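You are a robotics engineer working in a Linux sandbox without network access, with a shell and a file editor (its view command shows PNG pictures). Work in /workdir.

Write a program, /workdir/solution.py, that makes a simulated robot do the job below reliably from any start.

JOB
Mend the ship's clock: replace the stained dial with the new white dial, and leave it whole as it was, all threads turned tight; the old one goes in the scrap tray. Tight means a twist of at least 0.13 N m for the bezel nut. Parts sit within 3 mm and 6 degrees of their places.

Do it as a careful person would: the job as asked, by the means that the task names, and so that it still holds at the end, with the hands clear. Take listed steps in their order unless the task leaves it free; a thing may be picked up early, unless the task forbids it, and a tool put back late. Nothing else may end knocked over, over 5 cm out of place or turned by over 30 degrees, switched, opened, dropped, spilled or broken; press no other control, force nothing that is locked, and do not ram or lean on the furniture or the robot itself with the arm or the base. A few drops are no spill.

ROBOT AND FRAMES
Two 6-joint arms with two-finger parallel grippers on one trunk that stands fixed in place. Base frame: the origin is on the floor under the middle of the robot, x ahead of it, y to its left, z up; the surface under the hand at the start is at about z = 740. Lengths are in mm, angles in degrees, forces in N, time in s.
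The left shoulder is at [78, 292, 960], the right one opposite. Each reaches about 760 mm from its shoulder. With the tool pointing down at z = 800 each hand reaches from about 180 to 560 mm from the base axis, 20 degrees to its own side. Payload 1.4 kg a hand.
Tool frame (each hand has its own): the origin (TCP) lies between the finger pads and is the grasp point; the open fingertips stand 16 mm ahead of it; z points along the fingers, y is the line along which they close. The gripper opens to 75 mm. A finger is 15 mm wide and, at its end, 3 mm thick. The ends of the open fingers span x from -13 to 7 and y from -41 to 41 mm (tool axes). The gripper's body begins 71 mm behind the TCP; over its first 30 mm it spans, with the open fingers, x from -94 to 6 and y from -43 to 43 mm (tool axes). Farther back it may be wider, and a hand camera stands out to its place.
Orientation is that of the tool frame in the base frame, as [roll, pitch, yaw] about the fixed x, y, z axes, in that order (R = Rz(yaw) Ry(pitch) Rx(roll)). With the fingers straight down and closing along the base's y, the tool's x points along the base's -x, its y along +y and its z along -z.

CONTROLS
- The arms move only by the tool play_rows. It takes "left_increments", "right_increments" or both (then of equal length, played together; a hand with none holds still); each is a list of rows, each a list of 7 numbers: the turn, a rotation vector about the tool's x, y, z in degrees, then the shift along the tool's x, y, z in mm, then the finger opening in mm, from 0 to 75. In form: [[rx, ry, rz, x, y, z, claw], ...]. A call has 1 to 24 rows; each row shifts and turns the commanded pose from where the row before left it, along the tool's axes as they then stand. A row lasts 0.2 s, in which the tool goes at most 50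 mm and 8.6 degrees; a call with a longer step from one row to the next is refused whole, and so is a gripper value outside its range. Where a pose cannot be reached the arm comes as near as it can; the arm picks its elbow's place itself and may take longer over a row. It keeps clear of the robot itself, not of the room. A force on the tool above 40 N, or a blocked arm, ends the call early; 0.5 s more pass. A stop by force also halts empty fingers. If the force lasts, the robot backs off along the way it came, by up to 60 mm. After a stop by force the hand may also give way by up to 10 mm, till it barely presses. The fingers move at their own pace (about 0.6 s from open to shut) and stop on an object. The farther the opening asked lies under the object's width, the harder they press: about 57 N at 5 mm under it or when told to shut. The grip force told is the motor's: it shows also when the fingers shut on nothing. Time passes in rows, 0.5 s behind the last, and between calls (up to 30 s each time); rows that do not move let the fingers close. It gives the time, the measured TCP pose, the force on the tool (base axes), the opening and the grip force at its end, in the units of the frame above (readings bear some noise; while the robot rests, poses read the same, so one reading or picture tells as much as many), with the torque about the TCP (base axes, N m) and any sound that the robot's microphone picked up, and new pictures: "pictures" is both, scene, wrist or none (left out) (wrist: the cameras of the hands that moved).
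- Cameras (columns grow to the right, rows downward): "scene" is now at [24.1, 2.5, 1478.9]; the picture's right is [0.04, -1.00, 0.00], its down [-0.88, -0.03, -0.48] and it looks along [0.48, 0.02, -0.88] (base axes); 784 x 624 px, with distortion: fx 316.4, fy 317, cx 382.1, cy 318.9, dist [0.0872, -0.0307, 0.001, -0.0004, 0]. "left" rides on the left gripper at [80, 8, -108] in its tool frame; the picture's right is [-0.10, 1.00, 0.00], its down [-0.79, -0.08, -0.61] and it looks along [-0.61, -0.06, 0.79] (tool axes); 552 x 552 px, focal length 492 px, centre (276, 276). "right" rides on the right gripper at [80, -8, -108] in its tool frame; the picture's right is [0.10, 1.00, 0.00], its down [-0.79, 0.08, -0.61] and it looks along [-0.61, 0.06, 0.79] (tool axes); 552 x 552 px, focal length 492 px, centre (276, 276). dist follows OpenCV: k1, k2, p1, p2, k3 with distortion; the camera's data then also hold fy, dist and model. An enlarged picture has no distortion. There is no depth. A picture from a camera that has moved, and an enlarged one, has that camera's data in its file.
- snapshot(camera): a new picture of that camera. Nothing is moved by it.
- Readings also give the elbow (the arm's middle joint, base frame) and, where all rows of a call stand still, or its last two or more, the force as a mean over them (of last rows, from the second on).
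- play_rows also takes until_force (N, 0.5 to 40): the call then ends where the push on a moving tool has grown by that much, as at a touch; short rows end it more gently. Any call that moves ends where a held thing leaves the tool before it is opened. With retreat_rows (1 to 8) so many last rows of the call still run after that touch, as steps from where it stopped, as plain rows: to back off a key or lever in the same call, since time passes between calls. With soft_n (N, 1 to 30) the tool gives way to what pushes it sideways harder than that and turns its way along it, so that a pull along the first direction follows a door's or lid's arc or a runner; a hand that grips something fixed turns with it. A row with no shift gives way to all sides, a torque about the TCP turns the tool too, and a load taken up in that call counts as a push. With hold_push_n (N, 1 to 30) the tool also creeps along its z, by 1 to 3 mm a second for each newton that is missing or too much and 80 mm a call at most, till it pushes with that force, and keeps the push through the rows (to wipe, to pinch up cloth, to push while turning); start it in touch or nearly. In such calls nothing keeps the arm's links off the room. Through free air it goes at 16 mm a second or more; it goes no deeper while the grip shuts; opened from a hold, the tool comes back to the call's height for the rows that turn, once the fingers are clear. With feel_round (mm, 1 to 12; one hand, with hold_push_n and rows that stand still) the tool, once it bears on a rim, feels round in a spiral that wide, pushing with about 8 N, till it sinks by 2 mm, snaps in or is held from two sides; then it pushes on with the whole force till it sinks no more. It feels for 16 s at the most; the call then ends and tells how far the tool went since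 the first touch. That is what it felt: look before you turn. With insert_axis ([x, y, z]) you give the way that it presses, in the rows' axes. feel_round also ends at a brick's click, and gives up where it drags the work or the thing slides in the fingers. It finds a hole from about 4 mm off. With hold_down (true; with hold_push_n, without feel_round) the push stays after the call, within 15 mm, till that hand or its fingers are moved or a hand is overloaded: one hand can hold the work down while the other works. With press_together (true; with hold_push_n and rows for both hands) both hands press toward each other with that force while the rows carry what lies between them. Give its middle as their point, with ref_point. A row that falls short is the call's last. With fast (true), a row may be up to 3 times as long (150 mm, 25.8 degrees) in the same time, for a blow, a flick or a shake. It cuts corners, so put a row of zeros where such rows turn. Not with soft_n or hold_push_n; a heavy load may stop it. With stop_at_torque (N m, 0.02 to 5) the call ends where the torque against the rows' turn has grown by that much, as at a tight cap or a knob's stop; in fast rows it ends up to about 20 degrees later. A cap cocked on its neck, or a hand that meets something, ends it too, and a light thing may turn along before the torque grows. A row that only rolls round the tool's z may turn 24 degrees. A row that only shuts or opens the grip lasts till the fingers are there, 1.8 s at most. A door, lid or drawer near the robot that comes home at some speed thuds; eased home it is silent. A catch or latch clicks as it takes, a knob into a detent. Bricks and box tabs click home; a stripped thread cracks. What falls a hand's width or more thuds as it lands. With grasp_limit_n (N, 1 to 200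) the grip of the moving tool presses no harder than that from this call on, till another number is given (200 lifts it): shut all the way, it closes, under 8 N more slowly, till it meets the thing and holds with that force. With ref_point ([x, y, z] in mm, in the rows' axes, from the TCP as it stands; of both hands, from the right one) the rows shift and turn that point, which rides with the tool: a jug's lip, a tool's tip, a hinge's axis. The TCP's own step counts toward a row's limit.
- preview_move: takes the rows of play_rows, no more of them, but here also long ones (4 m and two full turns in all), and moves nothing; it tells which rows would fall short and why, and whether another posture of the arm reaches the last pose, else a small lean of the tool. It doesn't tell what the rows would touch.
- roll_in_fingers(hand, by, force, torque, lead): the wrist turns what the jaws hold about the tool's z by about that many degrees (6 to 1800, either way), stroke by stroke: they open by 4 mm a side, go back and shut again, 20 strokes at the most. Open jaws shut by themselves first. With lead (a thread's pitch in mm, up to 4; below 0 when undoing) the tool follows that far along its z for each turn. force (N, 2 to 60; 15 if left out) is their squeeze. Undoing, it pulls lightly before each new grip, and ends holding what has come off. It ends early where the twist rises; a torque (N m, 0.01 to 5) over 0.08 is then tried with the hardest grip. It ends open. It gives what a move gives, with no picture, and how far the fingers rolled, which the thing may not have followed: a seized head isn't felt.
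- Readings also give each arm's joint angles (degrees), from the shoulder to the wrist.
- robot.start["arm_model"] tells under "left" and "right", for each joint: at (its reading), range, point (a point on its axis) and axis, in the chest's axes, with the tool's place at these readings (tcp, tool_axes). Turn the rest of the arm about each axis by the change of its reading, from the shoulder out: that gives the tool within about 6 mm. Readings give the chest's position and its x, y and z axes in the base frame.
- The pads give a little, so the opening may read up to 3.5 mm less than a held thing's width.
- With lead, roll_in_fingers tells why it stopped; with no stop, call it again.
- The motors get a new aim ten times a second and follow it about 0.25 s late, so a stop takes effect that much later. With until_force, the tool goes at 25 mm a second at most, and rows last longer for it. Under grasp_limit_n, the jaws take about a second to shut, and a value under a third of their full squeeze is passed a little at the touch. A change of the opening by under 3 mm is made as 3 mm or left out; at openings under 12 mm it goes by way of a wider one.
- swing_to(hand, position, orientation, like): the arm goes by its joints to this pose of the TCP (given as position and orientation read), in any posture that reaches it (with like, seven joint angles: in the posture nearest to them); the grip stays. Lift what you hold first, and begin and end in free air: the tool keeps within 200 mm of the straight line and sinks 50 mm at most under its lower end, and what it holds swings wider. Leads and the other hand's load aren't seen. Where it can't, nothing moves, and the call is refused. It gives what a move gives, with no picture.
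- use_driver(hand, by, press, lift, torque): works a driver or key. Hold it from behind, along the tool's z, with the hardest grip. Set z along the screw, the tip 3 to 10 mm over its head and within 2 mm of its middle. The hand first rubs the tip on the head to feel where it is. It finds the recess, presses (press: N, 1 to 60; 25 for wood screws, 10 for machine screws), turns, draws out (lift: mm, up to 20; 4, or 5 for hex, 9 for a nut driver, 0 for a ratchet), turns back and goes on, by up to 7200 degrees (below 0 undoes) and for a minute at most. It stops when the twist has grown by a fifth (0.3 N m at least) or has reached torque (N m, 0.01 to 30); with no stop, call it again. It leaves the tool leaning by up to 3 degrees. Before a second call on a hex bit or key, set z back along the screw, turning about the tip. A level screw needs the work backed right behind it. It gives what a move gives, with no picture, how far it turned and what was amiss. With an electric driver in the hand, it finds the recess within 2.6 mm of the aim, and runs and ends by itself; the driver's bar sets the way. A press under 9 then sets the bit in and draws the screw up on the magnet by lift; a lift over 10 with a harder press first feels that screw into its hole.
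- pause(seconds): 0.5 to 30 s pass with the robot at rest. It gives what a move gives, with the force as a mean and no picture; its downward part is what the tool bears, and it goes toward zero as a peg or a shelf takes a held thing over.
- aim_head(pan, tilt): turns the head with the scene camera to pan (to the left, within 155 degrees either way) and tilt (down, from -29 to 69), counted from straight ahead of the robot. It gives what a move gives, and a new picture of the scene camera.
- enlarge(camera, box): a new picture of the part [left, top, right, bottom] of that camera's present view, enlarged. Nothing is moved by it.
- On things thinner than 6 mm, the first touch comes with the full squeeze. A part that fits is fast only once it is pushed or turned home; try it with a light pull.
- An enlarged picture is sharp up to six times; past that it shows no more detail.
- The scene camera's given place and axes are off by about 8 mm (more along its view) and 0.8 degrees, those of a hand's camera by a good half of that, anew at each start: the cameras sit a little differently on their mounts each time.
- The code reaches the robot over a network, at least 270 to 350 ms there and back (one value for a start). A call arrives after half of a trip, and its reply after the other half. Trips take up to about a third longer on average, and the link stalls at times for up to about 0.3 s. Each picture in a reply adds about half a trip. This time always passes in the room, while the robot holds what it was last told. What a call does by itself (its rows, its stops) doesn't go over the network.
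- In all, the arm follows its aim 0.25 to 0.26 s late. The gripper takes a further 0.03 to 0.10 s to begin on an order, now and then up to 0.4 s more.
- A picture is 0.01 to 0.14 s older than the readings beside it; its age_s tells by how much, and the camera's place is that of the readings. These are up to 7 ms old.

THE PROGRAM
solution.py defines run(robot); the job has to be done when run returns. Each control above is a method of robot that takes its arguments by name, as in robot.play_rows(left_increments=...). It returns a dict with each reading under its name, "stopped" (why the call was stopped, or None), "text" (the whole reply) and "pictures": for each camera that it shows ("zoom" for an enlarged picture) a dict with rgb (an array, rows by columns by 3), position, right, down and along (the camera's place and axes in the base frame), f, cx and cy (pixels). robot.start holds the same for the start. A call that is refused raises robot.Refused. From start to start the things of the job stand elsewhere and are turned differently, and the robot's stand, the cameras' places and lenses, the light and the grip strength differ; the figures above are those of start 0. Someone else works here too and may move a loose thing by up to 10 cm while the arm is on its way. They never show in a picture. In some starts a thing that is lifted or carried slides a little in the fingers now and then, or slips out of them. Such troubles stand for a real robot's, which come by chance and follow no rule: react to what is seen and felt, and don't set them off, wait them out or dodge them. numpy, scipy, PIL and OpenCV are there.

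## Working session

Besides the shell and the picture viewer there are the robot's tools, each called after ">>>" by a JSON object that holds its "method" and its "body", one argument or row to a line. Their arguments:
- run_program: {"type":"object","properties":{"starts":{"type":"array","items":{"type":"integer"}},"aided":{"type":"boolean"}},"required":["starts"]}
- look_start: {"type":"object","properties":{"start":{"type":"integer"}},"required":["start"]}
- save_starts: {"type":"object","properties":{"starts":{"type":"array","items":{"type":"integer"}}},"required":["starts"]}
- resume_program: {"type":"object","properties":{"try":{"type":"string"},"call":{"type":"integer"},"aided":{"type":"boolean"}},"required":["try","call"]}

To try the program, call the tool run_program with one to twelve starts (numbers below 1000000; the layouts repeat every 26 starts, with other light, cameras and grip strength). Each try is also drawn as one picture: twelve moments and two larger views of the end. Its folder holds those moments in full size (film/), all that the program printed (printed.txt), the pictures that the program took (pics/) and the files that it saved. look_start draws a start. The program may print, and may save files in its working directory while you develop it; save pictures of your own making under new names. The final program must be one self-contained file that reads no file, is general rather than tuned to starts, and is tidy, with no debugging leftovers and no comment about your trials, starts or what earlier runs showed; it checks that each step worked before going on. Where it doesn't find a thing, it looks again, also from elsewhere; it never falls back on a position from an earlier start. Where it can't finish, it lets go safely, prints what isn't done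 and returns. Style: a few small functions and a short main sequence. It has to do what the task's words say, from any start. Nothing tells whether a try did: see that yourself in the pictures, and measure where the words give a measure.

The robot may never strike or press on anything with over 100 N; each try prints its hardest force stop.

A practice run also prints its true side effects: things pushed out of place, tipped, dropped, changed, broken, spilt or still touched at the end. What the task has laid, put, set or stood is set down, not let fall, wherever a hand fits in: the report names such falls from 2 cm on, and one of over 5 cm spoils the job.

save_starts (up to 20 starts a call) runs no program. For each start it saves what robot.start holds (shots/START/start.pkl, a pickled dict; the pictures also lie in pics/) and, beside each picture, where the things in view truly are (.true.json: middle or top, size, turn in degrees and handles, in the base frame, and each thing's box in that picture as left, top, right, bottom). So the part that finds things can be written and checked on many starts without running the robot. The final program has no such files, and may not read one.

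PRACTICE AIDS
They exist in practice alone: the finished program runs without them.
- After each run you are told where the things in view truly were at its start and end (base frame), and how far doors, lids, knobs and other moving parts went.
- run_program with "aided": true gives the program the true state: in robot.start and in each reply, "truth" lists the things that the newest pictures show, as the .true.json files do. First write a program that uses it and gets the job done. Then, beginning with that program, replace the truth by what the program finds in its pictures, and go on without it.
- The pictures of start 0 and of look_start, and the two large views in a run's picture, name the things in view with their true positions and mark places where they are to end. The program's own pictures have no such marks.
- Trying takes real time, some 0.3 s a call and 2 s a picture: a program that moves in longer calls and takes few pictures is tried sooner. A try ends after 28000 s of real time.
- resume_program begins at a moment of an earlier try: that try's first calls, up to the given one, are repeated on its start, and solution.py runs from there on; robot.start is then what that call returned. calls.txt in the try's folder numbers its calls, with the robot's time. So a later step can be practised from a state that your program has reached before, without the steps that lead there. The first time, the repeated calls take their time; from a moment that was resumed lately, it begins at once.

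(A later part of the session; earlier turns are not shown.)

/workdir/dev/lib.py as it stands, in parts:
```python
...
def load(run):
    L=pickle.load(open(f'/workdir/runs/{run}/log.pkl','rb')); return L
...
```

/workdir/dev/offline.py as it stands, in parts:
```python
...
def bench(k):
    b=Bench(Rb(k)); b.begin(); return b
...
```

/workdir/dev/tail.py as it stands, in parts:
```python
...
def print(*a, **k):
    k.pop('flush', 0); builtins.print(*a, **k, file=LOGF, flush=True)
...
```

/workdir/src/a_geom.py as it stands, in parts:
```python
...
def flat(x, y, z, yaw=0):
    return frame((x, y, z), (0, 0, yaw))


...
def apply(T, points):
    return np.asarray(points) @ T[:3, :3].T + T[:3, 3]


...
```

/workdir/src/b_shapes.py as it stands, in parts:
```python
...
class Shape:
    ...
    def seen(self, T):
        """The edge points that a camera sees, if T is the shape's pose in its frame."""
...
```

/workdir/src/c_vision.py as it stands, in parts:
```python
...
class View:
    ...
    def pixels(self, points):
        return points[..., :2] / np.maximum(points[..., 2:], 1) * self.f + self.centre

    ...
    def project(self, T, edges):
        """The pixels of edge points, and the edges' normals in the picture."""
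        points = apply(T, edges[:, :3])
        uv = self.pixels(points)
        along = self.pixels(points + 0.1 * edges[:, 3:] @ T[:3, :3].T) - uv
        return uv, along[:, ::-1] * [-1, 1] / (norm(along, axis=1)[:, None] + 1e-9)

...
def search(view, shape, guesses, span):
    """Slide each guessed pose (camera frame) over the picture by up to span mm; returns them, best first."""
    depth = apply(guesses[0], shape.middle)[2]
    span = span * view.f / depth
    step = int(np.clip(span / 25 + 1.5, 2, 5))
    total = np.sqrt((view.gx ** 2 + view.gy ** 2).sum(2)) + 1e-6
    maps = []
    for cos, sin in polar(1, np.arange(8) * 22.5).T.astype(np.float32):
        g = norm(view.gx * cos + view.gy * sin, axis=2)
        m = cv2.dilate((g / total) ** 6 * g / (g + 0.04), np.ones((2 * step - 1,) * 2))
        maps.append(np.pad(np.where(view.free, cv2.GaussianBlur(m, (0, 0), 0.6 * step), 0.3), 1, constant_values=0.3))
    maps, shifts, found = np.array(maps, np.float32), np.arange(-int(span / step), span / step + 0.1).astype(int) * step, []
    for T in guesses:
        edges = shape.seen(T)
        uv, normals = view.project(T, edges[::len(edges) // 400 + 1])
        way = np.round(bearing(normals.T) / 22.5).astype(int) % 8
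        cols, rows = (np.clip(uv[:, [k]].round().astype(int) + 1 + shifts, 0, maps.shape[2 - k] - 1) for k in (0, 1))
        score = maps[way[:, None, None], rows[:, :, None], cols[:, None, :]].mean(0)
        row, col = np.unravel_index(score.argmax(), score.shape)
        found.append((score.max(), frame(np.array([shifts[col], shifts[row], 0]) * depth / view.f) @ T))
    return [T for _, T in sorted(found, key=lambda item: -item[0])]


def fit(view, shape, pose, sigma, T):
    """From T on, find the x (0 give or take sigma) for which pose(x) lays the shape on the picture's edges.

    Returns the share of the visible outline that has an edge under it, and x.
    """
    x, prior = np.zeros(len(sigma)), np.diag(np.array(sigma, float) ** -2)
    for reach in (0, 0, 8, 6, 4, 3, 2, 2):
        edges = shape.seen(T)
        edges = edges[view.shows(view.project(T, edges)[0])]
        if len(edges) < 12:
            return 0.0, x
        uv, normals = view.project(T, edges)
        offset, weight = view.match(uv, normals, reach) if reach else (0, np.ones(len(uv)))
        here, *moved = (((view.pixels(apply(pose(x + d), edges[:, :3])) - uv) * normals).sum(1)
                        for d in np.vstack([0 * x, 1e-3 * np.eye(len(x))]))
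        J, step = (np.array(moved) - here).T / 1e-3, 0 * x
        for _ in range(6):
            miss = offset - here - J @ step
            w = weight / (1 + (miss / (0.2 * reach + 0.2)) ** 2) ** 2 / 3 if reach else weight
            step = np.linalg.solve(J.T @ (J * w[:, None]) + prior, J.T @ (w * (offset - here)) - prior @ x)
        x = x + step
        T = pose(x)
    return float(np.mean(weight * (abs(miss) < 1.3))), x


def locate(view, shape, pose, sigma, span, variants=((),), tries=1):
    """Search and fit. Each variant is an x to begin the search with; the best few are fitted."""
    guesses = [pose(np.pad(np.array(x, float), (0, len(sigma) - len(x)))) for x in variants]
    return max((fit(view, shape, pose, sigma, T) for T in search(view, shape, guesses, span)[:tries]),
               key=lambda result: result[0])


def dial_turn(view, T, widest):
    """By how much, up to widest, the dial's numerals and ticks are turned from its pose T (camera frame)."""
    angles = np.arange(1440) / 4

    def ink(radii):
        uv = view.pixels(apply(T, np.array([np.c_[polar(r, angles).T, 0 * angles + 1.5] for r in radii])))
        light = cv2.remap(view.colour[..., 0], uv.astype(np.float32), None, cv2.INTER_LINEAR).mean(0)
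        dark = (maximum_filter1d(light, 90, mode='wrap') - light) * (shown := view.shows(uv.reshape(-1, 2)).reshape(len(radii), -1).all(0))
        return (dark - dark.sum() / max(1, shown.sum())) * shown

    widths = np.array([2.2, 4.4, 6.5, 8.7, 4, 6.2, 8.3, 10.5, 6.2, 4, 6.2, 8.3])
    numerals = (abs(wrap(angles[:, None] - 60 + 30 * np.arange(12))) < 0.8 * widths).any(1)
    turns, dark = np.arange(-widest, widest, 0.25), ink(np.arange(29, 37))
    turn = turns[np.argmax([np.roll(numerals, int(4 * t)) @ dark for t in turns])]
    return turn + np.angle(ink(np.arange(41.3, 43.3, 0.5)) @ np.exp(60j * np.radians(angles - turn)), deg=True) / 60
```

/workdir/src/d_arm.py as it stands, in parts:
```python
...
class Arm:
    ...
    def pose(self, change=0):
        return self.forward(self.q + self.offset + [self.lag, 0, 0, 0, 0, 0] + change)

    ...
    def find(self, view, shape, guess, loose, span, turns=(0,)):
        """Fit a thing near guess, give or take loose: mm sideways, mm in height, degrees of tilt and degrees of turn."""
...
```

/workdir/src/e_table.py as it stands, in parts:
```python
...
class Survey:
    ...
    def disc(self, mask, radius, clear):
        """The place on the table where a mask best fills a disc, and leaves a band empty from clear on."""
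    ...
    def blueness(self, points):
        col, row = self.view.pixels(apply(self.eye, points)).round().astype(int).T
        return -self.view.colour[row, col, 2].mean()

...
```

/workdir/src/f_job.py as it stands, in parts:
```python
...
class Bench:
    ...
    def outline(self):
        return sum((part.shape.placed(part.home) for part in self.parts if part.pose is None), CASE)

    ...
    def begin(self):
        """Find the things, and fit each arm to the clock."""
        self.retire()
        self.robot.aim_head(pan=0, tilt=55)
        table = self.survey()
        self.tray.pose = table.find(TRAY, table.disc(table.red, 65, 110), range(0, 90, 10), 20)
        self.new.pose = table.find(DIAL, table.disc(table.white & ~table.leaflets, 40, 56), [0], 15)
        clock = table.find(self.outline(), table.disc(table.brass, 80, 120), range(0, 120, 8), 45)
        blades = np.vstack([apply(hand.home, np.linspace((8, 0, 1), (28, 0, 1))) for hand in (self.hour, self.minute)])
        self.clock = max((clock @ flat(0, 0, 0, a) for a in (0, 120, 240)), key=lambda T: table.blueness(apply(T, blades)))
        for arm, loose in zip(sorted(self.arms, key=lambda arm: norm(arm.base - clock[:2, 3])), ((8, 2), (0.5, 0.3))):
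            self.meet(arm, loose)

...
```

```bash
cd /workdir && cat dev/tail.py dev/x0.py dev/x1.py dev/lib.py dev/offline.py ov.py mt.py
```

```text
# ======== dev harness
import pickle, time, os
np.set_printoptions(precision=2, suppress=True, linewidth=170)
FITS = []
import builtins
LOGF = open('log.txt', 'w')
def print(*a, **k):
    k.pop('flush', 0); builtins.print(*a, **k, file=LOGF, flush=True)
class Rec:
    def __init__(s, robot, replay=None, upto=0):
        s.robot = robot; s.log = []; s.Refused = robot.Refused; s.old = []; s.n = 0
        s.start = robot.start
        if replay:
            s.start, old = pickle.load(open('/workdir/runs/%s/log.pkl' % replay, 'rb'))[:2]
            s.old = old[:upto]
        s.truth = s.start.get('truth'); s.t = 0
    def __getattr__(s, name):
        def f(**k):
            s.n += 1
            if s.n <= len(s.old):
                n0, k0, r0 = s.old[s.n-1]
                assert n0 == name, (s.n, n0, name)
                s.log.append((n0, k0, r0)); r = dict(r0)
                r['pictures'] = {c: dict(p, rgb=cv2.imdecode(p['rgb'], 1)) for c, p in r0['pictures'].items()}
                if s.n == len(s.old): print('---- live from here')
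            else:
                r = getattr(s.robot, name)(**k); r0 = dict(r)
                r0['pictures'] = {c: dict(p, rgb=cv2.imencode('.png', p['rgb'])[1]) for c, p in r['pictures'].items()}
                s.log.append((name, k, r0))
            s.truth = r.get('truth', s.truth); s.t = r.get('time_s', s.t)
            extra = [l for l in r['text'].split('\n') if not l.startswith(('time_s', 'left_', 'right_', 'chest', 'head', 'left joints', 'right joints')) and 'times; it has' not in l and l.strip() and l != 'taken']
            if extra: print('   [%d %s]' % (s.n, name), ' | '.join(extra)[:400])
            return r
        return f
    def save(s):
        pickle.dump((s.start, s.log, FITS), open('log.pkl', 'wb'))
    def true(s, *names):
        return [(x['name'], [int(v) for v in x['centre']], int(x['yaw']), x['tilt']) for x in (s.truth or []) if 'centre' in x and any(n in x['name'] for n in names)]
REC = None
_locate = locate
def locate(view, shape, pose, sigma, span, *a, **k):
    q, x = _locate(view, shape, pose, sigma, span, *a, **k)
    T = pose(x); E = shape.seen(T); uv = view.project(T, E)[0]
    FITS.append(dict(n=REC.n, q=q, x=x, T=T, T0=pose(0*x), uv=uv.astype(np.float32), ok=view.shows(uv), free=cv2.imencode('.png', view.free)[1], sigma=sigma, span=span))
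    print('      fit@%d q=%.2f n=%d' % (REC.n, q, view.shows(uv).sum()), x)
    return q, x
T00 = time.time()
def say(*a): print('[%d %.0fs %.0fr]' % (REC.n, REC.t, time.time()-T00), *a, flush=True)
def st(arm, tag=''):
    P = arm.pose(); r = arm.reply; h = arm.side
    say(tag, 'tip', apply(P, (0, 0, TIP)) - (0, 0, TABLE), 'head %.1f' % heading_of(P), 'z', np.degrees(P[:2, 2]), 'aim-read', arm.aim[:3, 3]-arm.read[:3, 3], 'F', r.get(h+'_mean force', r[h+'_force']), 'T', r[h+'_wrist_torque'], 'w', arm.width, r[h+'_grip_force'])
def run(robot):
    global REC
    REC = Rec(robot, *globals().get('REPLAY', ()))
    import traceback
    try: main(REC)
    except Exception:
        print(traceback.format_exc()); builtins.print(traceback.format_exc()[-300:])
    finally:
        say('end'); REC.save(); builtins.print('calls', REC.n, 'sim', REC.t, 'real', int(time.time()-T00))
def begin(robot):
    left, right = Arm(robot, 'left'), Arm(robot, 'right')
    T = robot.start['truth']
    c = np.mean([x['centre'] for x in T if x['name'] == 'bezel nut'], 0)
    clock = flat(c[0], c[1], TABLE, T[0]['yaw'])
    right.move(tips_at((280, -330, 960), 0))
    whole = CASE + BEZEL.raised(44) + DIAL.raised(44)
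    for k in range(3): whole = whole + on_post(NUT, k, 76)
    a = bearing(c[:2]-left.base)
    left.move(tips_at((*(c[:2]-polar(70, a)), TABLE+150), a))
    v = left.look(); free = v.free.copy(); left.find_mount(v)
    v = left.look()
    clock = left.sight(v, whole, clock, (1, .5), 2, 35, [(0,0,0,0,0,0,i,j,k) for i in (-3,0,3) for j in (-3,0,3) for k in (-3,3)], 4)
    left.move(tips_at((*(c[:2]-polar(35, a)), TABLE+110), a))
    clock = left.sight(left.look(), whole, clock)
    say(left.offset, unframe(clock))
    return left, right, clock, whole, a

LAY = {(380, 77): 0, (487, 65): 1, (390, 77): 2, (390, 44): 3, (324, -9): 4, (368, -29): 5, (273, 100): 6, (362, -40): 7, (373, 98): 8, (407, 48): 9, (367, 73): 10, (319, 55): 11, (440, 74): 12, (452, 47): 13, (269, 45): 14, (321, 9): 15, (494, 72): 16, (489, 79): 17, (434, 115): 18, (399, 22): 19, (435, 73): 20, (452, 8): 21, (370, 48): 22, (353, 31): 23, (351, 113): 24, (381, -36): 25}
def layout(robot):
    c = robot.start['truth'][0]['centre']; return LAY[min(LAY, key=lambda k: abs(k[0]-c[0])+abs(k[1]-c[1]))]
from scipy.optimize import lsq_linear
def smooth(n): return np.sin(np.pi/2*np.arange(1, n+1)/n)
def smooth2(n): return (1-np.cos(np.pi*np.arange(1, n+1)/n))/2
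def ease(arm, T, mode, n, prof):
    step = arm.angles_for(T) - arm.q
    if mode == 'lsq':
        now, J = arm.forward(arm.q + arm.offset, True); now = arm.pose()
        miss = np.r_[T[:3, 3] - now[:3, 3], 4 * unframe(T @ inv(now))[3:]]
        W = np.array([5, 5, 1, .4, .4, .6])
        way = arm.way * [1, 1, 1, 1, 0, 0]
        step = lsq_linear(J*W[:, None], miss*W, (np.where(way > 0, 0, -np.inf), np.where(way < 0, 0, np.inf)), 'bvls').x
    back = (step * arm.way < 0) & (abs(step) > 0.04)
    arm.queue(arm.inverse(arm.aim, arm.q)[0] + step + back*np.sign(step)*SLACK*(mode != 'plain'), prof(n)); arm.play()
def err(arm, T): return np.r_[arm.pose()[:3, 3]-T[:3, 3], unframe(arm.pose() @ inv(T))[3:]]
def main(robot):
    L = layout(robot)
    left, right = Arm(robot, 'left'), Arm(robot, 'right'); arm = left
    right.move(tips_at((280, -360, 975), 0)); left.move(tips_at((280, 380, 975), 0))
    robot.aim_head(pan=0, tilt=55); robot.enlarge(camera='scene', box=[192, 130, 592, 448])
    if L == 14:
        out = []
        for side, a in (('left', left), ('right', right)):
         for z in (760, 800, 820, 845, 870) if a is left else (820,):
          for lean in (0, -15, 15):
           for h in (-150, -120, -90, -60, -30, 0, 30):
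            for w in (26, 0) if z == 820 and lean == 0 else (26,):
              h2 = h if a is left else -h
              xs = np.arange(245, 150, -4); rows = []; now = a.aim
              for x in xs:
                T = tips_at((x, 30, z), h2, lean); s = unframe(inv(now) @ T); rows.append([float(v) for v in (*s[3:], *s[:3], w)]); now = T
              r = robot.robot.preview_move(**{side+'_increments': rows}); out.append((side, z, lean, h2, w, r['text']))
        pickle.dump(out, open('prev.pkl', 'wb')); return
    arm.claw = 20
    modes = {0: ('slack', 5, smooth), 2: ('slack', 8, smooth2), 4: ('plain', 6, smooth), 8: ('lsq', 5, smooth), 10: ('lsq', 8, smooth2), 11: ('lsq', 10, smooth), 12: ('lsq', 3, smooth2), 15: ('lsq', 5, smooth2), 19: ('slack', 12, smooth), 22: ('lsq', 16, smooth), 23: ('lsq', 6, smooth2)}
    mode = modes[L]; say(mode[:2], mode[2].__name__); E = []
    for p, h, lean in (((400, 60, 860), -30, 0), ((480, 40, 870), 40, 10), ((300, 60, 860), -100, 0), ((380, 250, 800), 0, 0), ((440, 100, 860), -60, 10)):
        T = tips_at(p, h, lean); arm.move(up(60) @ T); arm.move(up(20) @ T); e = []
        for z in (12, 8, 5, 2.5, 0):
            ease(arm, up(z) @ T, *mode); say(z, err(arm, up(z) @ T), arm.inverse(arm.aim, arm.q)[0]-arm.q); e.append(norm(err(arm, up(z) @ T)[:2]))
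        E.append(e); arm.move(up(60) @ T)
    print('RESULT', mode[:2], mode[2].__name__, np.sqrt((np.array(E)**2).mean(0)), np.max(E, 0))
import glob,pickle,sys
exec(''.join(open(f).read() for f in sorted(glob.glob('/workdir/src/[a-y]_*.py'))))
np.set_printoptions(precision=2, suppress=True, linewidth=190)
def load(run):
    L=pickle.load(open(f'/workdir/runs/{run}/log.pkl','rb')); return L
def pic(p): return dict(p,rgb=cv2.imdecode(p['rgb'],1))
class R0:
    def __init__(s,st): s.start=st
def rect(p,T,z,c=(0,0),half=50,px=800,grid=10):
    v=View(pic(p)); s=(np.arange(px)+.5)/px*2*half-half; X,Y=np.meshgrid(c[0]+s,c[1]-s)
    uv=v.pixels(apply(T,np.dstack([X,Y,0*X+z]))).astype(np.float32); im=cv2.remap(v.rgb,uv,None,cv2.INTER_CUBIC)[...,::-1].copy()
    for g in np.arange(-200,200,grid):
        a=int((g-c[0]+half)/2/half*px); b=int((c[1]-g+half)/2/half*px)
        for h in np.arange(-200,200,grid):
            b2=int((c[1]-h+half)/2/half*px)
            if 0<=a<px and 0<=b2<px: cv2.drawMarker(im,(a,b2),(0,0,255),0,7)
        if 0<=a<px: cv2.putText(im,'%g'%g,(a,12),0,.4,(0,0,255))
        if 0<=b<px: cv2.putText(im,'%g'%g,(0,b),0,.4,(0,0,255))
    return im
def P(log,n): return list(log[n-1][2]['pictures'].values())[0]
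def FT(F,n): return [f for f in F if f['n']==n][-1]['T']
exec(open('dev/lib.py').read())
import time
S=pickle.load(open('tmp/scenes.pkl','rb'))
class Rb:
    def __init__(s,k): s.k=k; s.start=pickle.load(open(f'shots/{k}/start.pkl','rb'))
    def aim_head(s,**k): pass
    def enlarge(s,**k):
        p=pic(S[s.k][0]); K=np.array([[p['f'],0,p['cx']-.5],[0,p['fy'],p['cy']-.5],[0,0,1]]); l,t,r,b=k['box']; z=784/(r-l)
        K2=np.array([[p['f']*z,0,(p['cx']-l)*z-.5],[0,p['f']*z,(p['cy']-t)*z-.5],[0,0,1]])
        m=cv2.initUndistortRectifyMap(K,np.array(p['dist']),None,K2,(784,int((b-t)*z)),cv2.CV_32FC1)
        return dict(pictures=dict(zoom=dict(p,rgb=cv2.remap(p['rgb'],*m,cv2.INTER_CUBIC),f=K2[0,0],cx=K2[0,2]+.5,cy=K2[1,2]+.5)))
Bench.retire=lambda s,but=None:None; Bench.meet=lambda s,*a:None
def bench(k):
    b=Bench(Rb(k)); b.begin(); return b
if __name__=='__main__':
  ims=[]
  for k in sorted(S):
    t0=time.time(); b=bench(k); T={x['name']:x for x in S[k][2] if 'centre' in x}; c=np.mean([x['centre'] for x in S[k][2] if x['name']=='bezel nut'],0)
    print(k,'clock',b.clock[:2,3]-c[:2],'%.1f'%wrap(yaw_of(b.clock)-T['clock case']['yaw']),'dial',b.new.pose[:2,3]-T['white dial']['centre'][:2],'tray',b.tray.pose[:2,3]-T['scrap tray']['centre'][:2],'%.1f'%((yaw_of(b.tray.pose)-T['scrap tray']['yaw']+45)%90-45),'%.1fs'%(time.time()-t0))
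    t=b.table; im=np.dstack([t.leaflets*150+t.white*100,t.mat*120+t.brass*250+t.white*100,t.red*255+t.brass*200+t.things*50]).astype(np.uint8)[::-1,::-1]; ims.append(cv2.resize(im,None,fx=.66,fy=.66,interpolation=cv2.INTER_AREA))
  while len(ims)%5: ims.append(ims[0]*0)
  cv2.imwrite('tmp/a.png',np.vstack([np.hstack(ims[i:i+5]) for i in range(0,len(ims),5)]))
import sys,pickle,cv2,numpy as np
# ov.py run cols size n1 n2 ... : pictures of calls (with fit overlays); 'a-b' ranges; prefix r = raw
st,log,F=pickle.load(open(f'runs/{sys.argv[1]}/log.pkl','rb')); cols,sz=int(sys.argv[2]),int(sys.argv[3]); ims=[]
for a in sys.argv[4:]:
    raw=a[0]=='r'; a=a.lstrip('r'); ns=range(int(a.split('-')[0]),int(a.split('-')[-1])+1)
    for n in ns:
        if n>len(log): continue
        for c,p in log[n-1][2]['pictures'].items():
            im=cv2.imdecode(p['rgb'],1)[...,::-1].copy(); k=sz/max(im.shape[:2]); im=cv2.resize(im,None,fx=k,fy=k,interpolation=cv2.INTER_AREA if k<1 else cv2.INTER_CUBIC); t=str(n)
            for j,f in enumerate([f for f in F if f['n']==n and not raw]):
                t+=' q%.2f'%f['q']
                for u,o in zip((f['uv']+.5)*k-.5,f['ok']):
                    if abs(u).max()<3000: cv2.circle(im,tuple(int(x*16) for x in u),14 if o else 8,[(255,0,255),(0,0,255),(255,255,0)][j%3] if o else (128,128,128),-1,cv2.LINE_AA,4)
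            c=np.zeros((sz,sz,3),np.uint8); c[:im.shape[0],:im.shape[1]]=im; cv2.putText(c,t,(5,18),0,.55,(0,0,255),2); ims.append(c)
cols=min(cols,len(ims))
while len(ims)%cols: ims.append(ims[0]*0)
cv2.imwrite('tmp/a.png',np.vstack([np.hstack(ims[i:i+cols]) for i in range(0,len(ims),cols)]))
import sys,cv2,numpy as np
out,cols=sys.argv[1],int(sys.argv[2]); sz=int(sys.argv[3])
ims=[]
for f in sys.argv[4:]:
    im=cv2.imread(f); k=sz/max(im.shape[:2]); im=cv2.resize(im,None,fx=k,fy=k,interpolation=cv2.INTER_AREA if k<1 else cv2.INTER_CUBIC)
    c=np.zeros((sz,sz,3),np.uint8); c[:im.shape[0],:im.shape[1]]=im
    cv2.putText(c,f.split('/')[-1][:-4],(5,18),0,0.55,(0,0,255),2); ims.append(c)
while len(ims)%cols: ims.append(ims[0]*0)
cv2.imwrite(out,np.vstack([np.hstack(ims[i:i+cols]) for i in range(0,len(ims),cols)]))
```

View /workdir/start0/pics/000_scene.png

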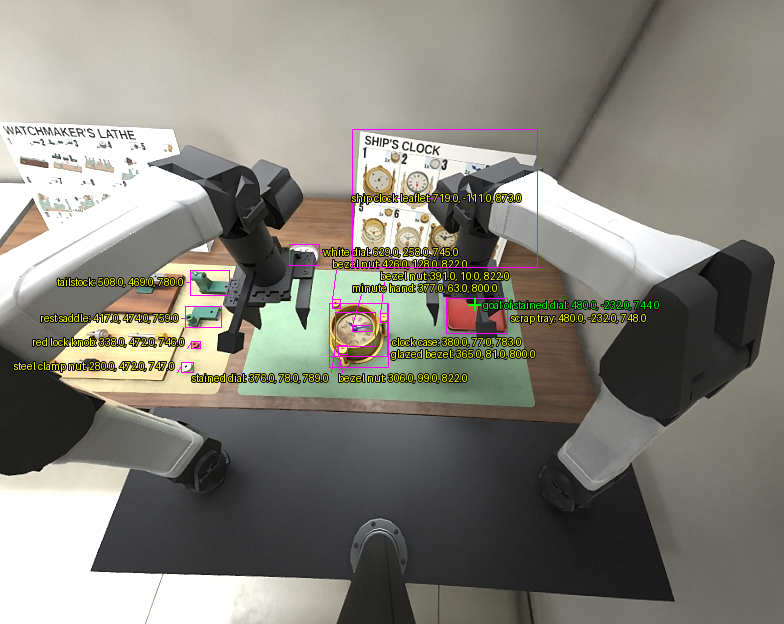

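```bash
cd /workdir && ls runs runs/014_* | head -60; cat shots/0/pics/*scene*.true.json | python3 -c "
import json,sys
d=json.load(sys.stdin)
for x in (d if isinstance(d,list) else d.get('things',d)): print(x)"; nproc; free -g
```

```text
runs:
002_start1
004_start13
005_start13
006_start13
007_start13
008_start22
009_start15
009_start23
009_start4
010_start23
011_start23
012_start0
012_start10
012_start11
012_start14
012_start15
012_start2
012_start22
012_start23
012_start24
012_start4
012_start6
012_start8
013_start1
013_start13
013_start16
013_start17
013_start18
013_start20
013_start21
013_start3
013_start5
013_start6
013_start7
013_start9
014_start0
014_start10
014_start11
014_start12
014_start14
014_start19
014_start2
014_start22
014_start4
014_start8

runs/014_start0:
calls.txt
film
film.png
log.pkl
log.txt
pics
printed.txt
solution.py

runs/014_start10:
calls.txt
film
{'name': 'clock case', 'centre': [380.0, 77.0, 783.0], 'size': [145.0, 174.0, 86.0], 'yaw': -106.0, 'tilt': 0, 'foot_top_z': [740.0, 826.0], 'box': [329, 303, 388, 367]}
{'name': 'white dial', 'centre': [629.0, 258.0, 745.0], 'size': [97.0, 100.0, 11.0], 'yaw': -102.0, 'tilt': 0, 'foot_top_z': [740.0, 751.0], 'box': [289, 244, 319, 265]}
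{'name': 'glazed bezel', 'centre': [365.0, 81.0, 800.0], 'size': [141.0, 140.0, 32.0], 'yaw': -106.0, 'tilt': 0, 'foot_top_z': [784.0, 816.0], 'box': [329, 303, 387, 356]}
{'name': 'hour hand', 'centre': [382.0, 86.0, 792.0], 'size': [30.0, 24.0, 9.0], 'yaw': -106.0, 'tilt': 0, 'foot_top_z': [787.0, 796.0]}
{'name': 'minute hand', 'centre': [377.0, 63.0, 800.0], 'size': [42.0, 28.0, 8.0], 'yaw': -106.0, 'tilt': 0, 'foot_top_z': [796.0, 804.0], 'box': [352, 325, 371, 331]}
{'name': 'bezel nut', 'centre': [391.0, 10.0, 822.0], 'size': [20.0, 19.0, 13.0], 'yaw': -106.0, 'tilt': 0, 'foot_top_z': [816.0, 829.0], 'box': [380, 313, 388, 322]}
{'name': 'bezel nut', 'centre': [426.0, 128.0, 822.0], 'size': [20.0, 19.0, 13.0], 'yaw': -106.0, 'tilt': 0, 'foot_top_z': [816.0, 829.0], 'box': [332, 299, 340, 308]}
{'name': 'bezel nut', 'centre': [306.0, 99.0, 822.0], 'size': [20.0, 19.0, 13.0], 'yaw': -106.0, 'tilt': 0, 'foot_top_z': [816.0, 829.0], 'box': [338, 345, 347, 354]}
{'name': 'stained dial', 'centre': [376.0, 78.0, 789.0], 'size': [97.0, 100.0, 11.0], 'yaw': -106.0, 'tilt': 0, 'foot_top_z': [784.0, 795.0], 'box': [335, 312, 375, 346]}
{'name': 'scrap tray', 'top': [480.0, -232.0, 744.0], 'size': [138.0, 138.0], 'yaw': -90.0}
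{'name': 'scrap tray', 'centre': [480.0, -232.0, 748.0], 'size': [150.0, 150.0, 16.0], 'yaw': -90.0, 'tilt': 0, 'foot_top_z': [740.0, 756.0], 'box': [446, 298, 507, 333]}
{'name': 'steel clamp nut', 'centre': [280.0, 472.0, 747.0], 'size': [22.0, 21.0, 14.0], 'yaw': -90.0, 'tilt': 0, 'foot_top_z': [740.0, 754.0], 'box': [181, 362, 193, 372]}
{'name': 'red lock knob', 'centre': [338.0, 472.0, 746.0], 'size': [16.0, 15.0, 13.0], 'yaw': -90.0, 'tilt': 0, 'foot_top_z': [740.0, 753.0], 'box': [191, 341, 200, 348]}
{'name': 'rest saddle', 'centre': [417.0, 474.0, 759.0], 'size': [62.0, 57.0, 38.0], 'yaw': -90.0, 'tilt': 0, 'foot_top_z': [740.0, 778.0], 'box': [185, 306, 221, 327]}
{'name': 'ship clock leaflet', 'centre': [719.0, -111.0, 873.0], 'size': [420.0, 193.0, 265.0], 'yaw': -101.0, 'tilt': 0, 'foot_top_z': [740.0, 1005.0], 'box': [352, 129, 537, 267]}
{'name': 'tailstock', 'centre': [508.0, 469.0, 780.0], 'size': [80.0, 34.0, 81.0], 'yaw': -90.0, 'tilt': 0, 'foot_top_z': [740.0, 821.0], 'box': [190, 270, 229, 295]}
2
               total        used        free      shared  buff/cache   available
Mem:               3           0           3           0           0           3
Swap:              0           0           0
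```

```bash
cd /workdir && python3 - <<'E'
import re
s=open('src/f_job.py').read()
old=s[s.index("        clock = table.find(self.outline(), table.disc(table.brass"):s.index("        for arm, loose in zip(sorted")]
new='''        clock = table.find(self.outline(), table.disc(table.brass, 80, 120), range(0, 360, 8), 45)
        blades = np.vstack([apply(hand.home, np.linspace((8, 0, 1), (28, 0, 1))) for hand in (self.hour, self.minute)])
        self.clock = max((clock @ flat(0, 0, 0, a) for a in (0, 120, 240)), key=lambda T: table.blueness(apply(T, blades)))
'''
s=s.replace(old,new); open('src/f_job.py','w').write(s)
E
python3 dev/offline.py
```

```text
0 clock [-11.55   1.38] -90.2 dial [-7.56  0.11] tray [-12.48   7.2 ] -0.1 1.4s
1 clock [ 3.18 -7.22] 0.7 dial [-1.19 -8.8 ] tray [ 0.94 -7.32] 0.5 1.3s
2 clock [-10.42  12.38] -105.0 dial [-11.63  16.27] tray [-14.34  13.38] -0.1 1.3s
3 clock [-5.52  5.4 ] -110.8 dial [-8.87  4.29] tray [-4.13  2.18] 0.3 1.3s
4 clock [2.15 3.56] -0.1 dial [-1.19  4.13] tray [-0.57  4.82] -0.4 1.3s
5 clock [ 9.32 -9.71] 0.1 dial [ 12.62 -14.73] tray [ 3.3 -5.6] -0.6 1.3s
6 clock [-13.13 -13.18] -90.7 dial [-13.11 -19.82] tray [-12.27 -21.77] -0.1 1.3s
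7 clock [-7.02 -1.15] -0.5 dial [-8.15  1.59] tray [-11.96  -5.27] -0.1 1.3s
8 clock [ 0.01 -7.07] -99.3 dial [ -0.48 -10.34] tray [-3.3 -6.9] 0.3 1.3s
9 clock [-5.1  -3.15] -101.7 dial [-2.02 -5.23] tray [-12.84   3.9 ] -0.2 1.3s
10 clock [2.57 4.09] -88.9 dial [4.37 5.77] tray [-3.9  12.52] -0.7 1.3s
11 clock [ 0.62 -0.37] -92.5 dial [-1.86 -1.75] tray [-1.13 -1.17] -0.1 1.3s
12 clock [-15.14  -5.97] -11.8 dial [-11.89 -10.98] tray [-28.16  -1.96] -1.4 1.3s
13 clock [-13.16  -2.7 ] -4.9 dial [-16.36  -5.97] tray [-12.18  -3.22] 1.2 1.3s
14 clock [-11.56   6.73] -97.2 dial [-12.43   3.17] tray [-16.72   6.42] -0.3 1.4s
16 clock [-3.06  1.79] -5.9 dial [-8.69  2.18] tray [-9.43  7.12] 0.1 1.3s
17 clock [-3.57 -2.12] -0.7 dial [-1.98 -1.22] tray [-12.09   4.92] -0.7 1.4s
18 clock [12.87 15.85] -0.4 dial [13.3  16.02] tray [-0.06 27.04] 0.1 1.3s
19 clock [-11.74   1.98] 0.0 dial [-13.4   -0.16] tray [-18.28   3.13] 0.2 1.4s
20 clock [9.35 2.35] 0.5 dial [9.13 0.79] tray [3.74 6.83] 0.2 1.3s
21 clock [-2.75  3.22] 0.3 dial [-4.58  1.31] tray [-5.6   7.28] 0.5 1.3s
22 clock [ 8.19 11.38] -88.9 dial [ 5.62 10.88] tray [ 5.74 15.19] 0.2 1.3s
```

```bash
cd /workdir && cat > tmp/v.py <<'E'
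exec(open('dev/offline.py').read().split("if __name__")[0])
ims=[]
for k in (0,2,3,6,12,13,16,22):
    b=bench(k); v=b.table.view; im=v.rgb[...,::-1].copy()
    T=b.table.eye@b.clock; uv=v.project(T,b.outline().seen(T))[0]
    c=v.pixels(apply(T,(0,0,40))); z=2
    x0,y0=(c-90).astype(int); im=cv2.resize(im[y0:y0+180,x0:x0+180],None,fx=z,fy=z,interpolation=cv2.INTER_CUBIC)
    for u in (uv-[x0,y0]+.5)*z-.5: cv2.circle(im,tuple(int(a*16) for a in u),10,(255,0,255),-1,cv2.LINE_AA,4)
    ims.append(im)
cv2.imwrite('tmp/a.png',np.vstack([np.hstack(ims[:4]),np.hstack(ims[4:])]))
E
python3 tmp/v.py
```

```text
(no output)
```

View /workdir/tmp/a.png

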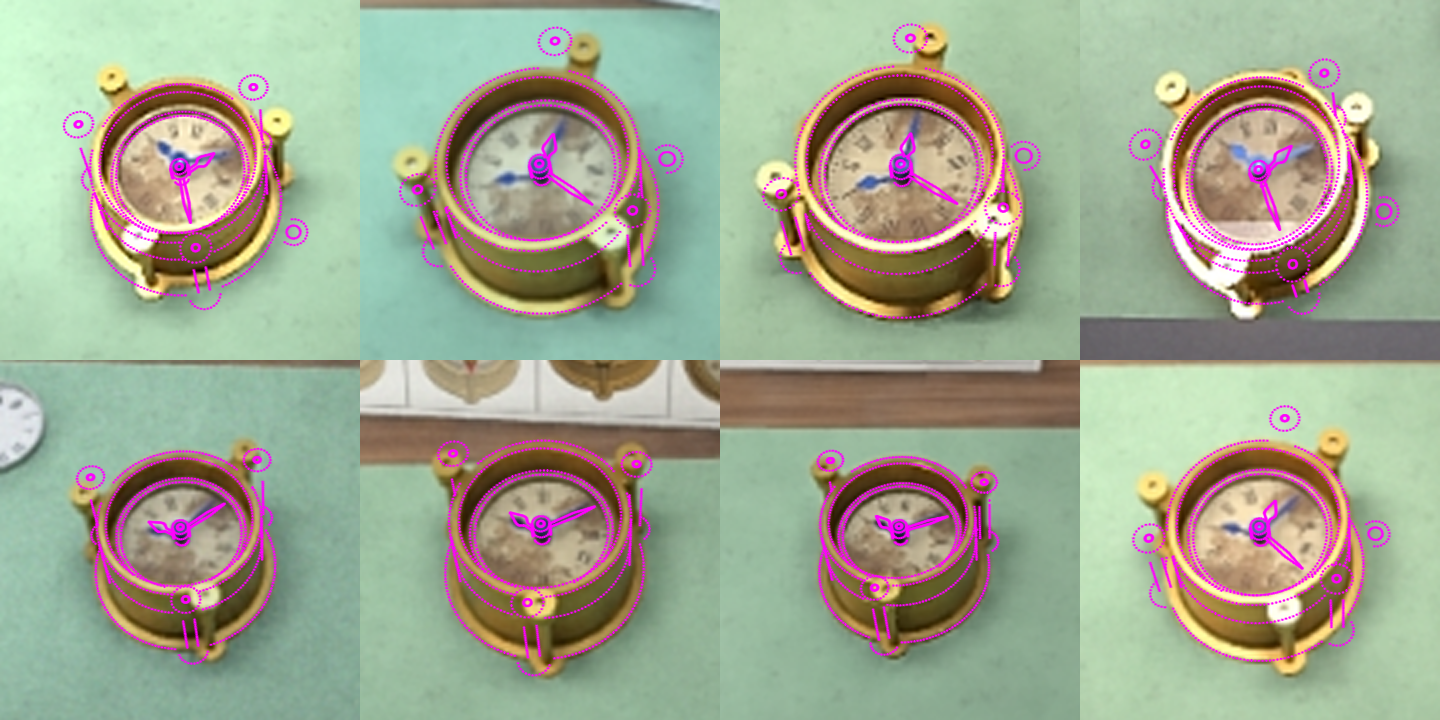

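```bash
cd /workdir && python3 - <<'E'
s=open('src/c_vision.py').read()
s=s.replace('''    """Slide each guessed pose (camera frame) over the picture by up to span mm; returns them, best first."""''','''    """Slide each guessed pose (camera frame) over the picture by up to span mm; returns scores and poses."""''')
s=s.replace('''    return [T for _, T in sorted(found, key=lambda item: -item[0])]
''','''    return found
''')
s=s.replace('''def fit(view, shape, pose, sigma, T):
    """From T on, find the x''','''def fit(view, shape, pose, sigma, x, T):
    """From x and T on, find the x''')
s=s.replace('''    x, prior = np.zeros(len(sigma)), np.diag(np.array(sigma, float) ** -2)
''','''    prior = np.diag(np.array(sigma, float) ** -2)
''')
old=s[s.index("    guesses = [pose(np.pad"):s.index("def dial_turn")]
new='''    starts = [np.pad(np.array(x, float), (0, len(sigma) - len(x))) for x in variants]
    found = sorted(zip(search(view, shape, [pose(x) for x in starts], span), starts), key=lambda item: -item[0][0])
    return max((fit(view, shape, pose, sigma, x, T) for (_, T), x in found[:tries]), key=lambda result: result[0])


'''
s=s.replace(old,new); open('src/c_vision.py','w').write(s)
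E
python3 dev/offline.py | cut -c1-110
```

```text
0 clock [-5.5   2.11] -0.4 dial [-7.56  0.11] tray [-12.74   7.25] 0.2 1.3s
1 clock [ 3.49 -7.14] 0.8 dial [-1.19 -8.8 ] tray [ 0.95 -7.32] 0.5 1.3s
2 clock [-10.59  12.52] 0.8 dial [-11.63  16.27] tray [-14.34  13.38] -0.1 1.3s
3 clock [-5.37  4.5 ] 1.1 dial [-8.87  4.29] tray [-4.13  2.18] 0.3 1.2s
4 clock [2.22 3.65] 0.0 dial [-1.19  4.13] tray [-0.57  4.82] -0.4 1.3s
5 clock [ 9.47 -9.7 ] 0.2 dial [ 12.62 -14.73] tray [ 3.27 -5.6 ] -0.5 1.3s
6 clock [ -9.22 -12.18] 0.1 dial [-13.11 -19.82] tray [-12.27 -21.77] -0.1 1.3s
7 clock [-6.39 -1.51] -0.7 dial [-8.15  1.59] tray [-11.96  -5.27] -0.1 1.2s
8 clock [ 0.05 -6.92] -0.1 dial [ -0.48 -10.34] tray [-2.93 -6.72] 0.6 1.3s
9 clock [-4.79 -2.82] -0.7 dial [-2.02 -5.23] tray [-12.84   3.9 ] -0.2 1.3s
10 clock [2.69 4.23] -0.2 dial [4.37 5.77] tray [-3.9  12.52] -0.7 1.3s
11 clock [ 0.66 -0.13] -0.0 dial [-1.86 -1.75] tray [-1.13 -1.17] -0.1 1.3s
12 clock [-15.82  -5.74] -1.3 dial [-11.89 -10.98] tray [-28.5   -2.07] -0.9 1.3s
13 clock [-13.13  -2.94] 1.6 dial [-16.36  -5.97] tray [-12.18  -3.22] 1.2 1.3s
14 clock [-11.52   7.01] -0.6 dial [-12.43   3.17] tray [-16.71   6.41] -0.3 1.4s
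16 clock [-2.89  1.89] 0.6 dial [-8.69  2.18] tray [-9.43  7.12] 0.1 1.3s
17 clock [-3.45 -2.  ] -0.7 dial [-1.98 -1.22] tray [-12.09   4.92] -0.7 1.4s
18 clock [12.7  16.49] 0.2 dial [13.3  16.02] tray [-0.06 27.04] 0.1 1.4s
19 clock [-11.8    2.08] 0.1 dial [-13.4   -0.16] tray [-18.28   3.13] 0.2 1.3s
20 clock [9.58 2.16] -0.4 dial [9.13 0.79] tray [3.74 6.83] 0.2 1.3s
21 clock [-2.84  3.32] 0.3 dial [-4.58  1.31] tray [-5.6   7.28] 0.5 1.3s
22 clock [ 8.17 11.49] 0.3 dial [ 5.62 10.88] tray [ 5.7  15.08] 0.2 1.3s
```

```bash
cd /workdir && ls tmp/src_old; sed -n '/dev harness/,$p' runs/011_start23/solution.py | sed -n '58,140p'; head -c 2500 runs/011_start23/printed.txt; tail -30 runs/011_start23/calls.txt | cut -c1-200
```

```text
a_geom.py
b_shapes.py
c_vision.py
d_arm.py
    clock = flat(c[0], c[1], TABLE, T[0]['yaw'])
    right.move(tips_at((280, -330, 960), 0))
    whole = CASE + BEZEL.raised(44) + DIAL.raised(44)
    for k in range(3): whole = whole + on_post(NUT, k, 76)
    a = bearing(c[:2]-left.base)
    left.move(tips_at((*(c[:2]-polar(70, a)), TABLE+150), a))
    v = left.look(); free = v.free.copy(); left.find_mount(v)
    v = left.look()
    clock = left.sight(v, whole, clock, (1, .5), 2, 35, [(0,0,0,0,0,0,i,j,k) for i in (-3,0,3) for j in (-3,0,3) for k in (-3,3)], 4)
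    left.move(tips_at((*(c[:2]-polar(35, a)), TABLE+110), a))
    clock = left.sight(left.look(), whole, clock)
    say(left.offset, unframe(clock))
    return left, right, clock, whole, a
def arc(arm, p, h0, h1, dz, step):
    n = int(abs(h1-h0)/step+.999)
    return arm.rows(*[arm.angles_for(tips_at(p+(0,0,dz*k/n), h0+(h1-h0)*k/n)) for k in range(1, n+1)], turn=28.2)
def main(robot):
    arm, right, clock, whole, a = begin(robot)
    k = 2
    p = apply(clock, (*POSTS[k], 78.5))
    a = bearing(p[:2]-arm.base)
    arm.claw = 30
    arm.move(tips_at(p+(0,0,25), a), tips_at(p+(0,0,14), a)); st(arm, 'hover')
    clock = arm.sight(arm.look(), whole, clock); st(arm)
    arm.move(tips_at(p+(0,0,14), a-100), tips_at(p, a-100)); st(arm, 'down')
    z = 0
    for i in range(12):
        arm.grip(0, grasp_limit_n=40); st(arm, 'shut')
        step = 8 if i < 1 else 16 if i < 4 else 22
        arm.play(arc(arm, p+(0,0,z), a-100, a+100, 1.0, step), fast=True); st(arm, 'turned'); z += 1.0
        say(robot.true('nut', 'case')[::3])
        arm.claw = 30
        arm.play(arm.still(1)+arc(arm, p+(0,0,z), a+100, a-100, 0, 22), fast=True); st(arm, 'back')
        if i in (0, 3, 7, 11):
            arm.look(); t = robot.true('nut', 'case'); say(t)
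            if max(x[1][2] for x in t) > 829: break
      fit@3 q=0.98 n=106 [ 1.81  0.91 -1.89  0.02  0.16  0.21]
      fit@4 q=0.88 n=808 [ 0.03 -0.05 -0.16  1.08  1.01 -1.11  1.08  3.28 -0.61]
      fit@6 q=0.89 n=704 [ 0.05  0.05 -0.04 -0.28 -0.08 -0.12  0.09  0.07 -0.12]
[6 7s 20r] [ 0.81  0.93 -1.22  1.16  3.35 -0.73] [ 348.17   34.11  740.     -0.     -0.   -121.92]
[7 9s 24r] hover tip [289.12  71.44  94.55] head -45.0 z [0.03 0.2 ] aim-read [-1.23  0.27 -2.02] F [0.4, -0.4, 0.2] T [0.01, 0.03, 0.02] w 30.1 0.1
      fit@8 q=0.83 n=460 [ 0.    0.01 -0.03 -0.11  0.1  -0.01  0.08 -0.06 -0.01]
[8 9s 26r]  tip [289.04  72.12  94.12] head -44.9 z [-0.14  0.28] aim-read [-1.23  0.27 -2.02] F [0.4, -0.4, 0.2] T [0.01, 0.03, 0.02] w 30.1 0.1
[9 14s 35r] down tip [288.27  71.22  82.33] head -144.7 z [ 0.18 -0.12] aim-read [-0.32  0.4  -3.78] F [-0.3, -0.3, 0.2] T [-0.01, 0.02, 0.02] w 30.1 0.1
[10 16s 47r] shut tip [288.54  70.27  81.09] head -145.1 z [ 0.2  -0.33] aim-read [-1.22  0.7  -2.58] F [0.33, -0.46, 0.52] T [0.03, 0.0, -0.02] w 18.9 36.1
[12 22s 112r] turned tip [287.96  70.65  80.28] head 54.2 z [0.03 0.39] aim-read [-0.03  1.12 -0.72] F [0.5, -1.1, 0.2] T [-0.13, -0.17, -0.05] w 18.9 35.7
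[12 22s 112r] [('clock case', [353, 31, 783], -122, 0), ('bezel nut', [411, 67, 822], -122, 0)]
[13 26s 123r] back tip [288.18  71.65  79.  ] head -144.8 z [-0.18  0.37] aim-read [-0.32  0.1   0.5 ] F [1.9, -1.7, -0.5] T [-0.02, 0.02, 0.05] w 29.9 0.0
[14 26s 124r] [('clock case', [353, 31, 783], -122, 0), ('minute hand', [347, 18, 800], -122, 0), ('bezel nut', [346, -37, 822], -122, 0), ('bezel nut', [411, 67, 822], -122, 0), ('bezel nut', [288, 72, 823], 78, 0)]
[15 28s 135r] shut tip [288.45  70.49  78.76] head -145.0 z [ 0.14 -0.25] aim-read [-0.52  1.1   0.7 ] F [0.96, -0.66, 0.03] T [0.02, 0.01, 0.04] w 18.7 35.8
[16 31s 169r] turned tip [287.55  70.73  78.38] head 54.3 z [0.26 0.35] aim-read [0.47 1.02 2.17] F [4.2, -3.5, -0.5] T [-0.05, -0.04, -0.07] w 18.5 34.1
[16 31s 169r] [('clock case', [353, 31, 783], -122, 0), ('bezel nut', [411, 67, 822], -122, 0)]
[17 34s 182r] back tip [287.88  71.4   80.5 ] head -145.0 z [-0.15  0.16] aim-read [-0.02  0.3  -0.01] F [2.8, -3.6, -0.8] T [0.04, 0.06, 0.07] w 30.4 0.1
[18 36s 193r] shut tip [288.76  70.69  79.99] head -145.1 z [ 0.22 -0.19] aim-read [-0.82  0.9   0.49] F [1.18, -1.13, -0.18] T [0.03, 0.07, 0.05] w 18.9 35.8
[19 40s 224r] turned tip [288.39  71.05  78.95] head 54.0 z [-0.12  0.37] aim-read [-0.53  0.72  2.56] F [0.7, -0.6, -0.8] T [-0.1, -0.23, -0.21 44.6 s play_rows
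22 48.1 s play_rows
23 51.3 s play_rows
24 51.6 s snapshot
25 53.6 s play_rows
26 56.5 s play_rows
27 59.7 s play_rows
28 61.3 s play_rows
29 64.3 s play_rows
30 67.5 s play_rows
31 69.3 s play_rows
32 72.2 s play_rows
33 75.3 s play_rows
34 76.9 s play_rows
35 79.7 s play_rows
36 83.0 s play_rows
37 83.3 s snapshot
38 85.1 s play_rows
39 87.9 s play_rows
40 91.2 s play_rows
41 92.8 s play_rows
42 95.6 s play_rows
43 98.9 s play_rows
44 100.5 s play_rows
45 103.4 s play_rows
46 106.7 s play_rows
47 108.5 s play_rows
48 111.3 s play_rows
49 114.4 s play_rows
50 114.7 s snapshot
```

```bash
cd /workdir && grep -E "turned|bezel nut" runs/011_start23/printed.txt | cut -c1-230 | tail -32
```

```text
[12 22s 112r] turned tip [287.96  70.65  80.28] head 54.2 z [0.03 0.39] aim-read [-0.03  1.12 -0.72] F [0.5, -1.1, 0.2] T [-0.13, -0.17, -0.05] w 18.9 35.7
[12 22s 112r] [('clock case', [353, 31, 783], -122, 0), ('bezel nut', [411, 67, 822], -122, 0)]
[14 26s 124r] [('clock case', [353, 31, 783], -122, 0), ('minute hand', [347, 18, 800], -122, 0), ('bezel nut', [346, -37, 822], -122, 0), ('bezel nut', [411, 67, 822], -122, 0), ('bezel nut', [288, 72, 823], 78, 0)]
[16 31s 169r] turned tip [287.55  70.73  78.38] head 54.3 z [0.26 0.35] aim-read [0.47 1.02 2.17] F [4.2, -3.5, -0.5] T [-0.05, -0.04, -0.07] w 18.5 34.1
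[16 31s 169r] [('clock case', [353, 31, 783], -122, 0), ('bezel nut', [411, 67, 822], -122, 0)]
[19 40s 224r] turned tip [288.39  71.05  78.95] head 54.0 z [-0.12  0.37] aim-read [-0.53  0.72  2.56] F [0.7, -0.6, -0.8] T [-0.1, -0.23, -0.05] w 18.9 35.3
[19 40s 224r] [('clock case', [353, 31, 783], -122, 0), ('bezel nut', [411, 67, 822], -122, 0)]
[22 48s 281r] turned tip [288.48  71.23  79.67] head 54.4 z [0.12 0.33] aim-read [-0.53  0.52  2.84] F [2.6, -1.4, 0.1] T [-0.04, -0.04, -0.06] w 18.5 34.4
[22 48s 281r] [('clock case', [353, 31, 783], -122, 0), ('bezel nut', [411, 67, 822], -122, 0)]
[24 51s 293r] [('clock case', [353, 31, 783], -122, 0), ('minute hand', [347, 18, 800], -122, 0), ('bezel nut', [345, -37, 822], -122, 0), ('bezel nut', [411, 67, 822], -122, 0), ('bezel nut', [288, 72, 824], -50, 0)]
[26 56s 331r] turned tip [288.26  70.8   80.97] head 54.6 z [0.07 0.24] aim-read [-0.33  0.92  2.53] F [4.3, -2.6, -1.8] T [0.14, 0.14, -0.06] w 18.9 35.7
[26 56s 331r] [('clock case', [353, 31, 783], -122, 0), ('bezel nut', [411, 67, 822], -122, 0)]
[29 64s 368r] turned tip [287.63  70.4   82.4 ] head 54.2 z [0.2  0.27] aim-read [0.37 1.32 2.12] F [6.1, -3.1, 0.1] T [0.0, 0.1, -0.06] w 18.5 34.0
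[29 64s 368r] [('clock case', [353, 31, 783], -122, 0), ('bezel nut', [411, 67, 822], -122, 0)]
[32 72s 404r] turned tip [288.09  71.13  83.32] head 54.4 z [0.12 0.33] aim-read [-0.13  0.62  2.21] F [2.7, -1.8, 1.0] T [-0.09, -0.13, -0.07] w 18.9 35.7
[32 72s 404r] [('clock case', [353, 31, 783], -122, 0), ('bezel nut', [411, 67, 822], -122, 0)]
[35 80s 440r] turned tip [288.09  71.68  83.97] head 54.2 z [-0.18  0.78] aim-read [-0.23  0.22  2.6 ] F [1.5, -1.2, -1.1] T [-0.11, -0.18, -0.07] w 18.7 35.0
[35 80s 440r] [('clock case', [353, 31, 783], -122, 0), ('bezel nut', [411, 67, 822], -122, 0)]
[37 83s 453r] [('clock case', [353, 31, 783], -122, 0), ('minute hand', [347, 18, 800], -122, 0), ('bezel nut', [345, -37, 822], -122, 0), ('bezel nut', [411, 67, 822], -122, 0), ('bezel nut', [288, 72, 826], 24, 0)]
[39 88s 484r] turned tip [288.67  71.82  85.17] head 54.5 z [0.08 0.6 ] aim-read [-0.73  0.01  2.39] F [2.7, -3.1, -0.3] T [0.06, -0.03, -0.06] w 18.7 35.3
[39 88s 484r] [('clock case', [353, 31, 783], -122, 0), ('bezel nut', [411, 67, 822], -122, 0)]
[42 96s 521r] turned tip [288.18  71.22  86.69] head 54.2 z [0.07 0.61] aim-read [-0.23  0.61  1.88] F [3.9, -2.6, -1.3] T [0.05, -0.03, -0.08] w 18.7 35.2
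[42 96s 521r] [('clock case', [353, 31, 783], -122, 0), ('bezel nut', [411, 67, 822], -122, 0)]
[45 103s 565r] turned tip [287.95  70.89  88.69] head 54.1 z [0.01 0.53] aim-read [-0.03  0.91  0.87] F [0.4, -1.1, 0.7] T [0.02, 0.01, -0.04] w 18.7 35.4
[45 103s 565r] [('clock case', [353, 31, 783], -122, 0), ('bezel nut', [411, 67, 822], -122, 0)]
[48 111s 609r] turned tip [288.15  71.18  88.96] head 54.2 z [0.25 0.85] aim-read [-0.13  0.71  1.66] F [1.7, -1.1, -0.7] T [-0.03, -0.04, -0.06] w 18.9 35.8
[48 111s 609r] [('clock case', [353, 31, 783], -122, 0), ('bezel nut', [411, 67, 822], -122, 0)]
[50 114s 622r] [('clock case', [353, 31, 783], -122, 0), ('minute hand', [347, 18, 800], -122, 0), ('bezel nut', [345, -37, 822], -122, 0), ('bezel nut', [411, 67, 822], -122, 0), ('bezel nut', [288, 72, 827], 103, 0)]
```

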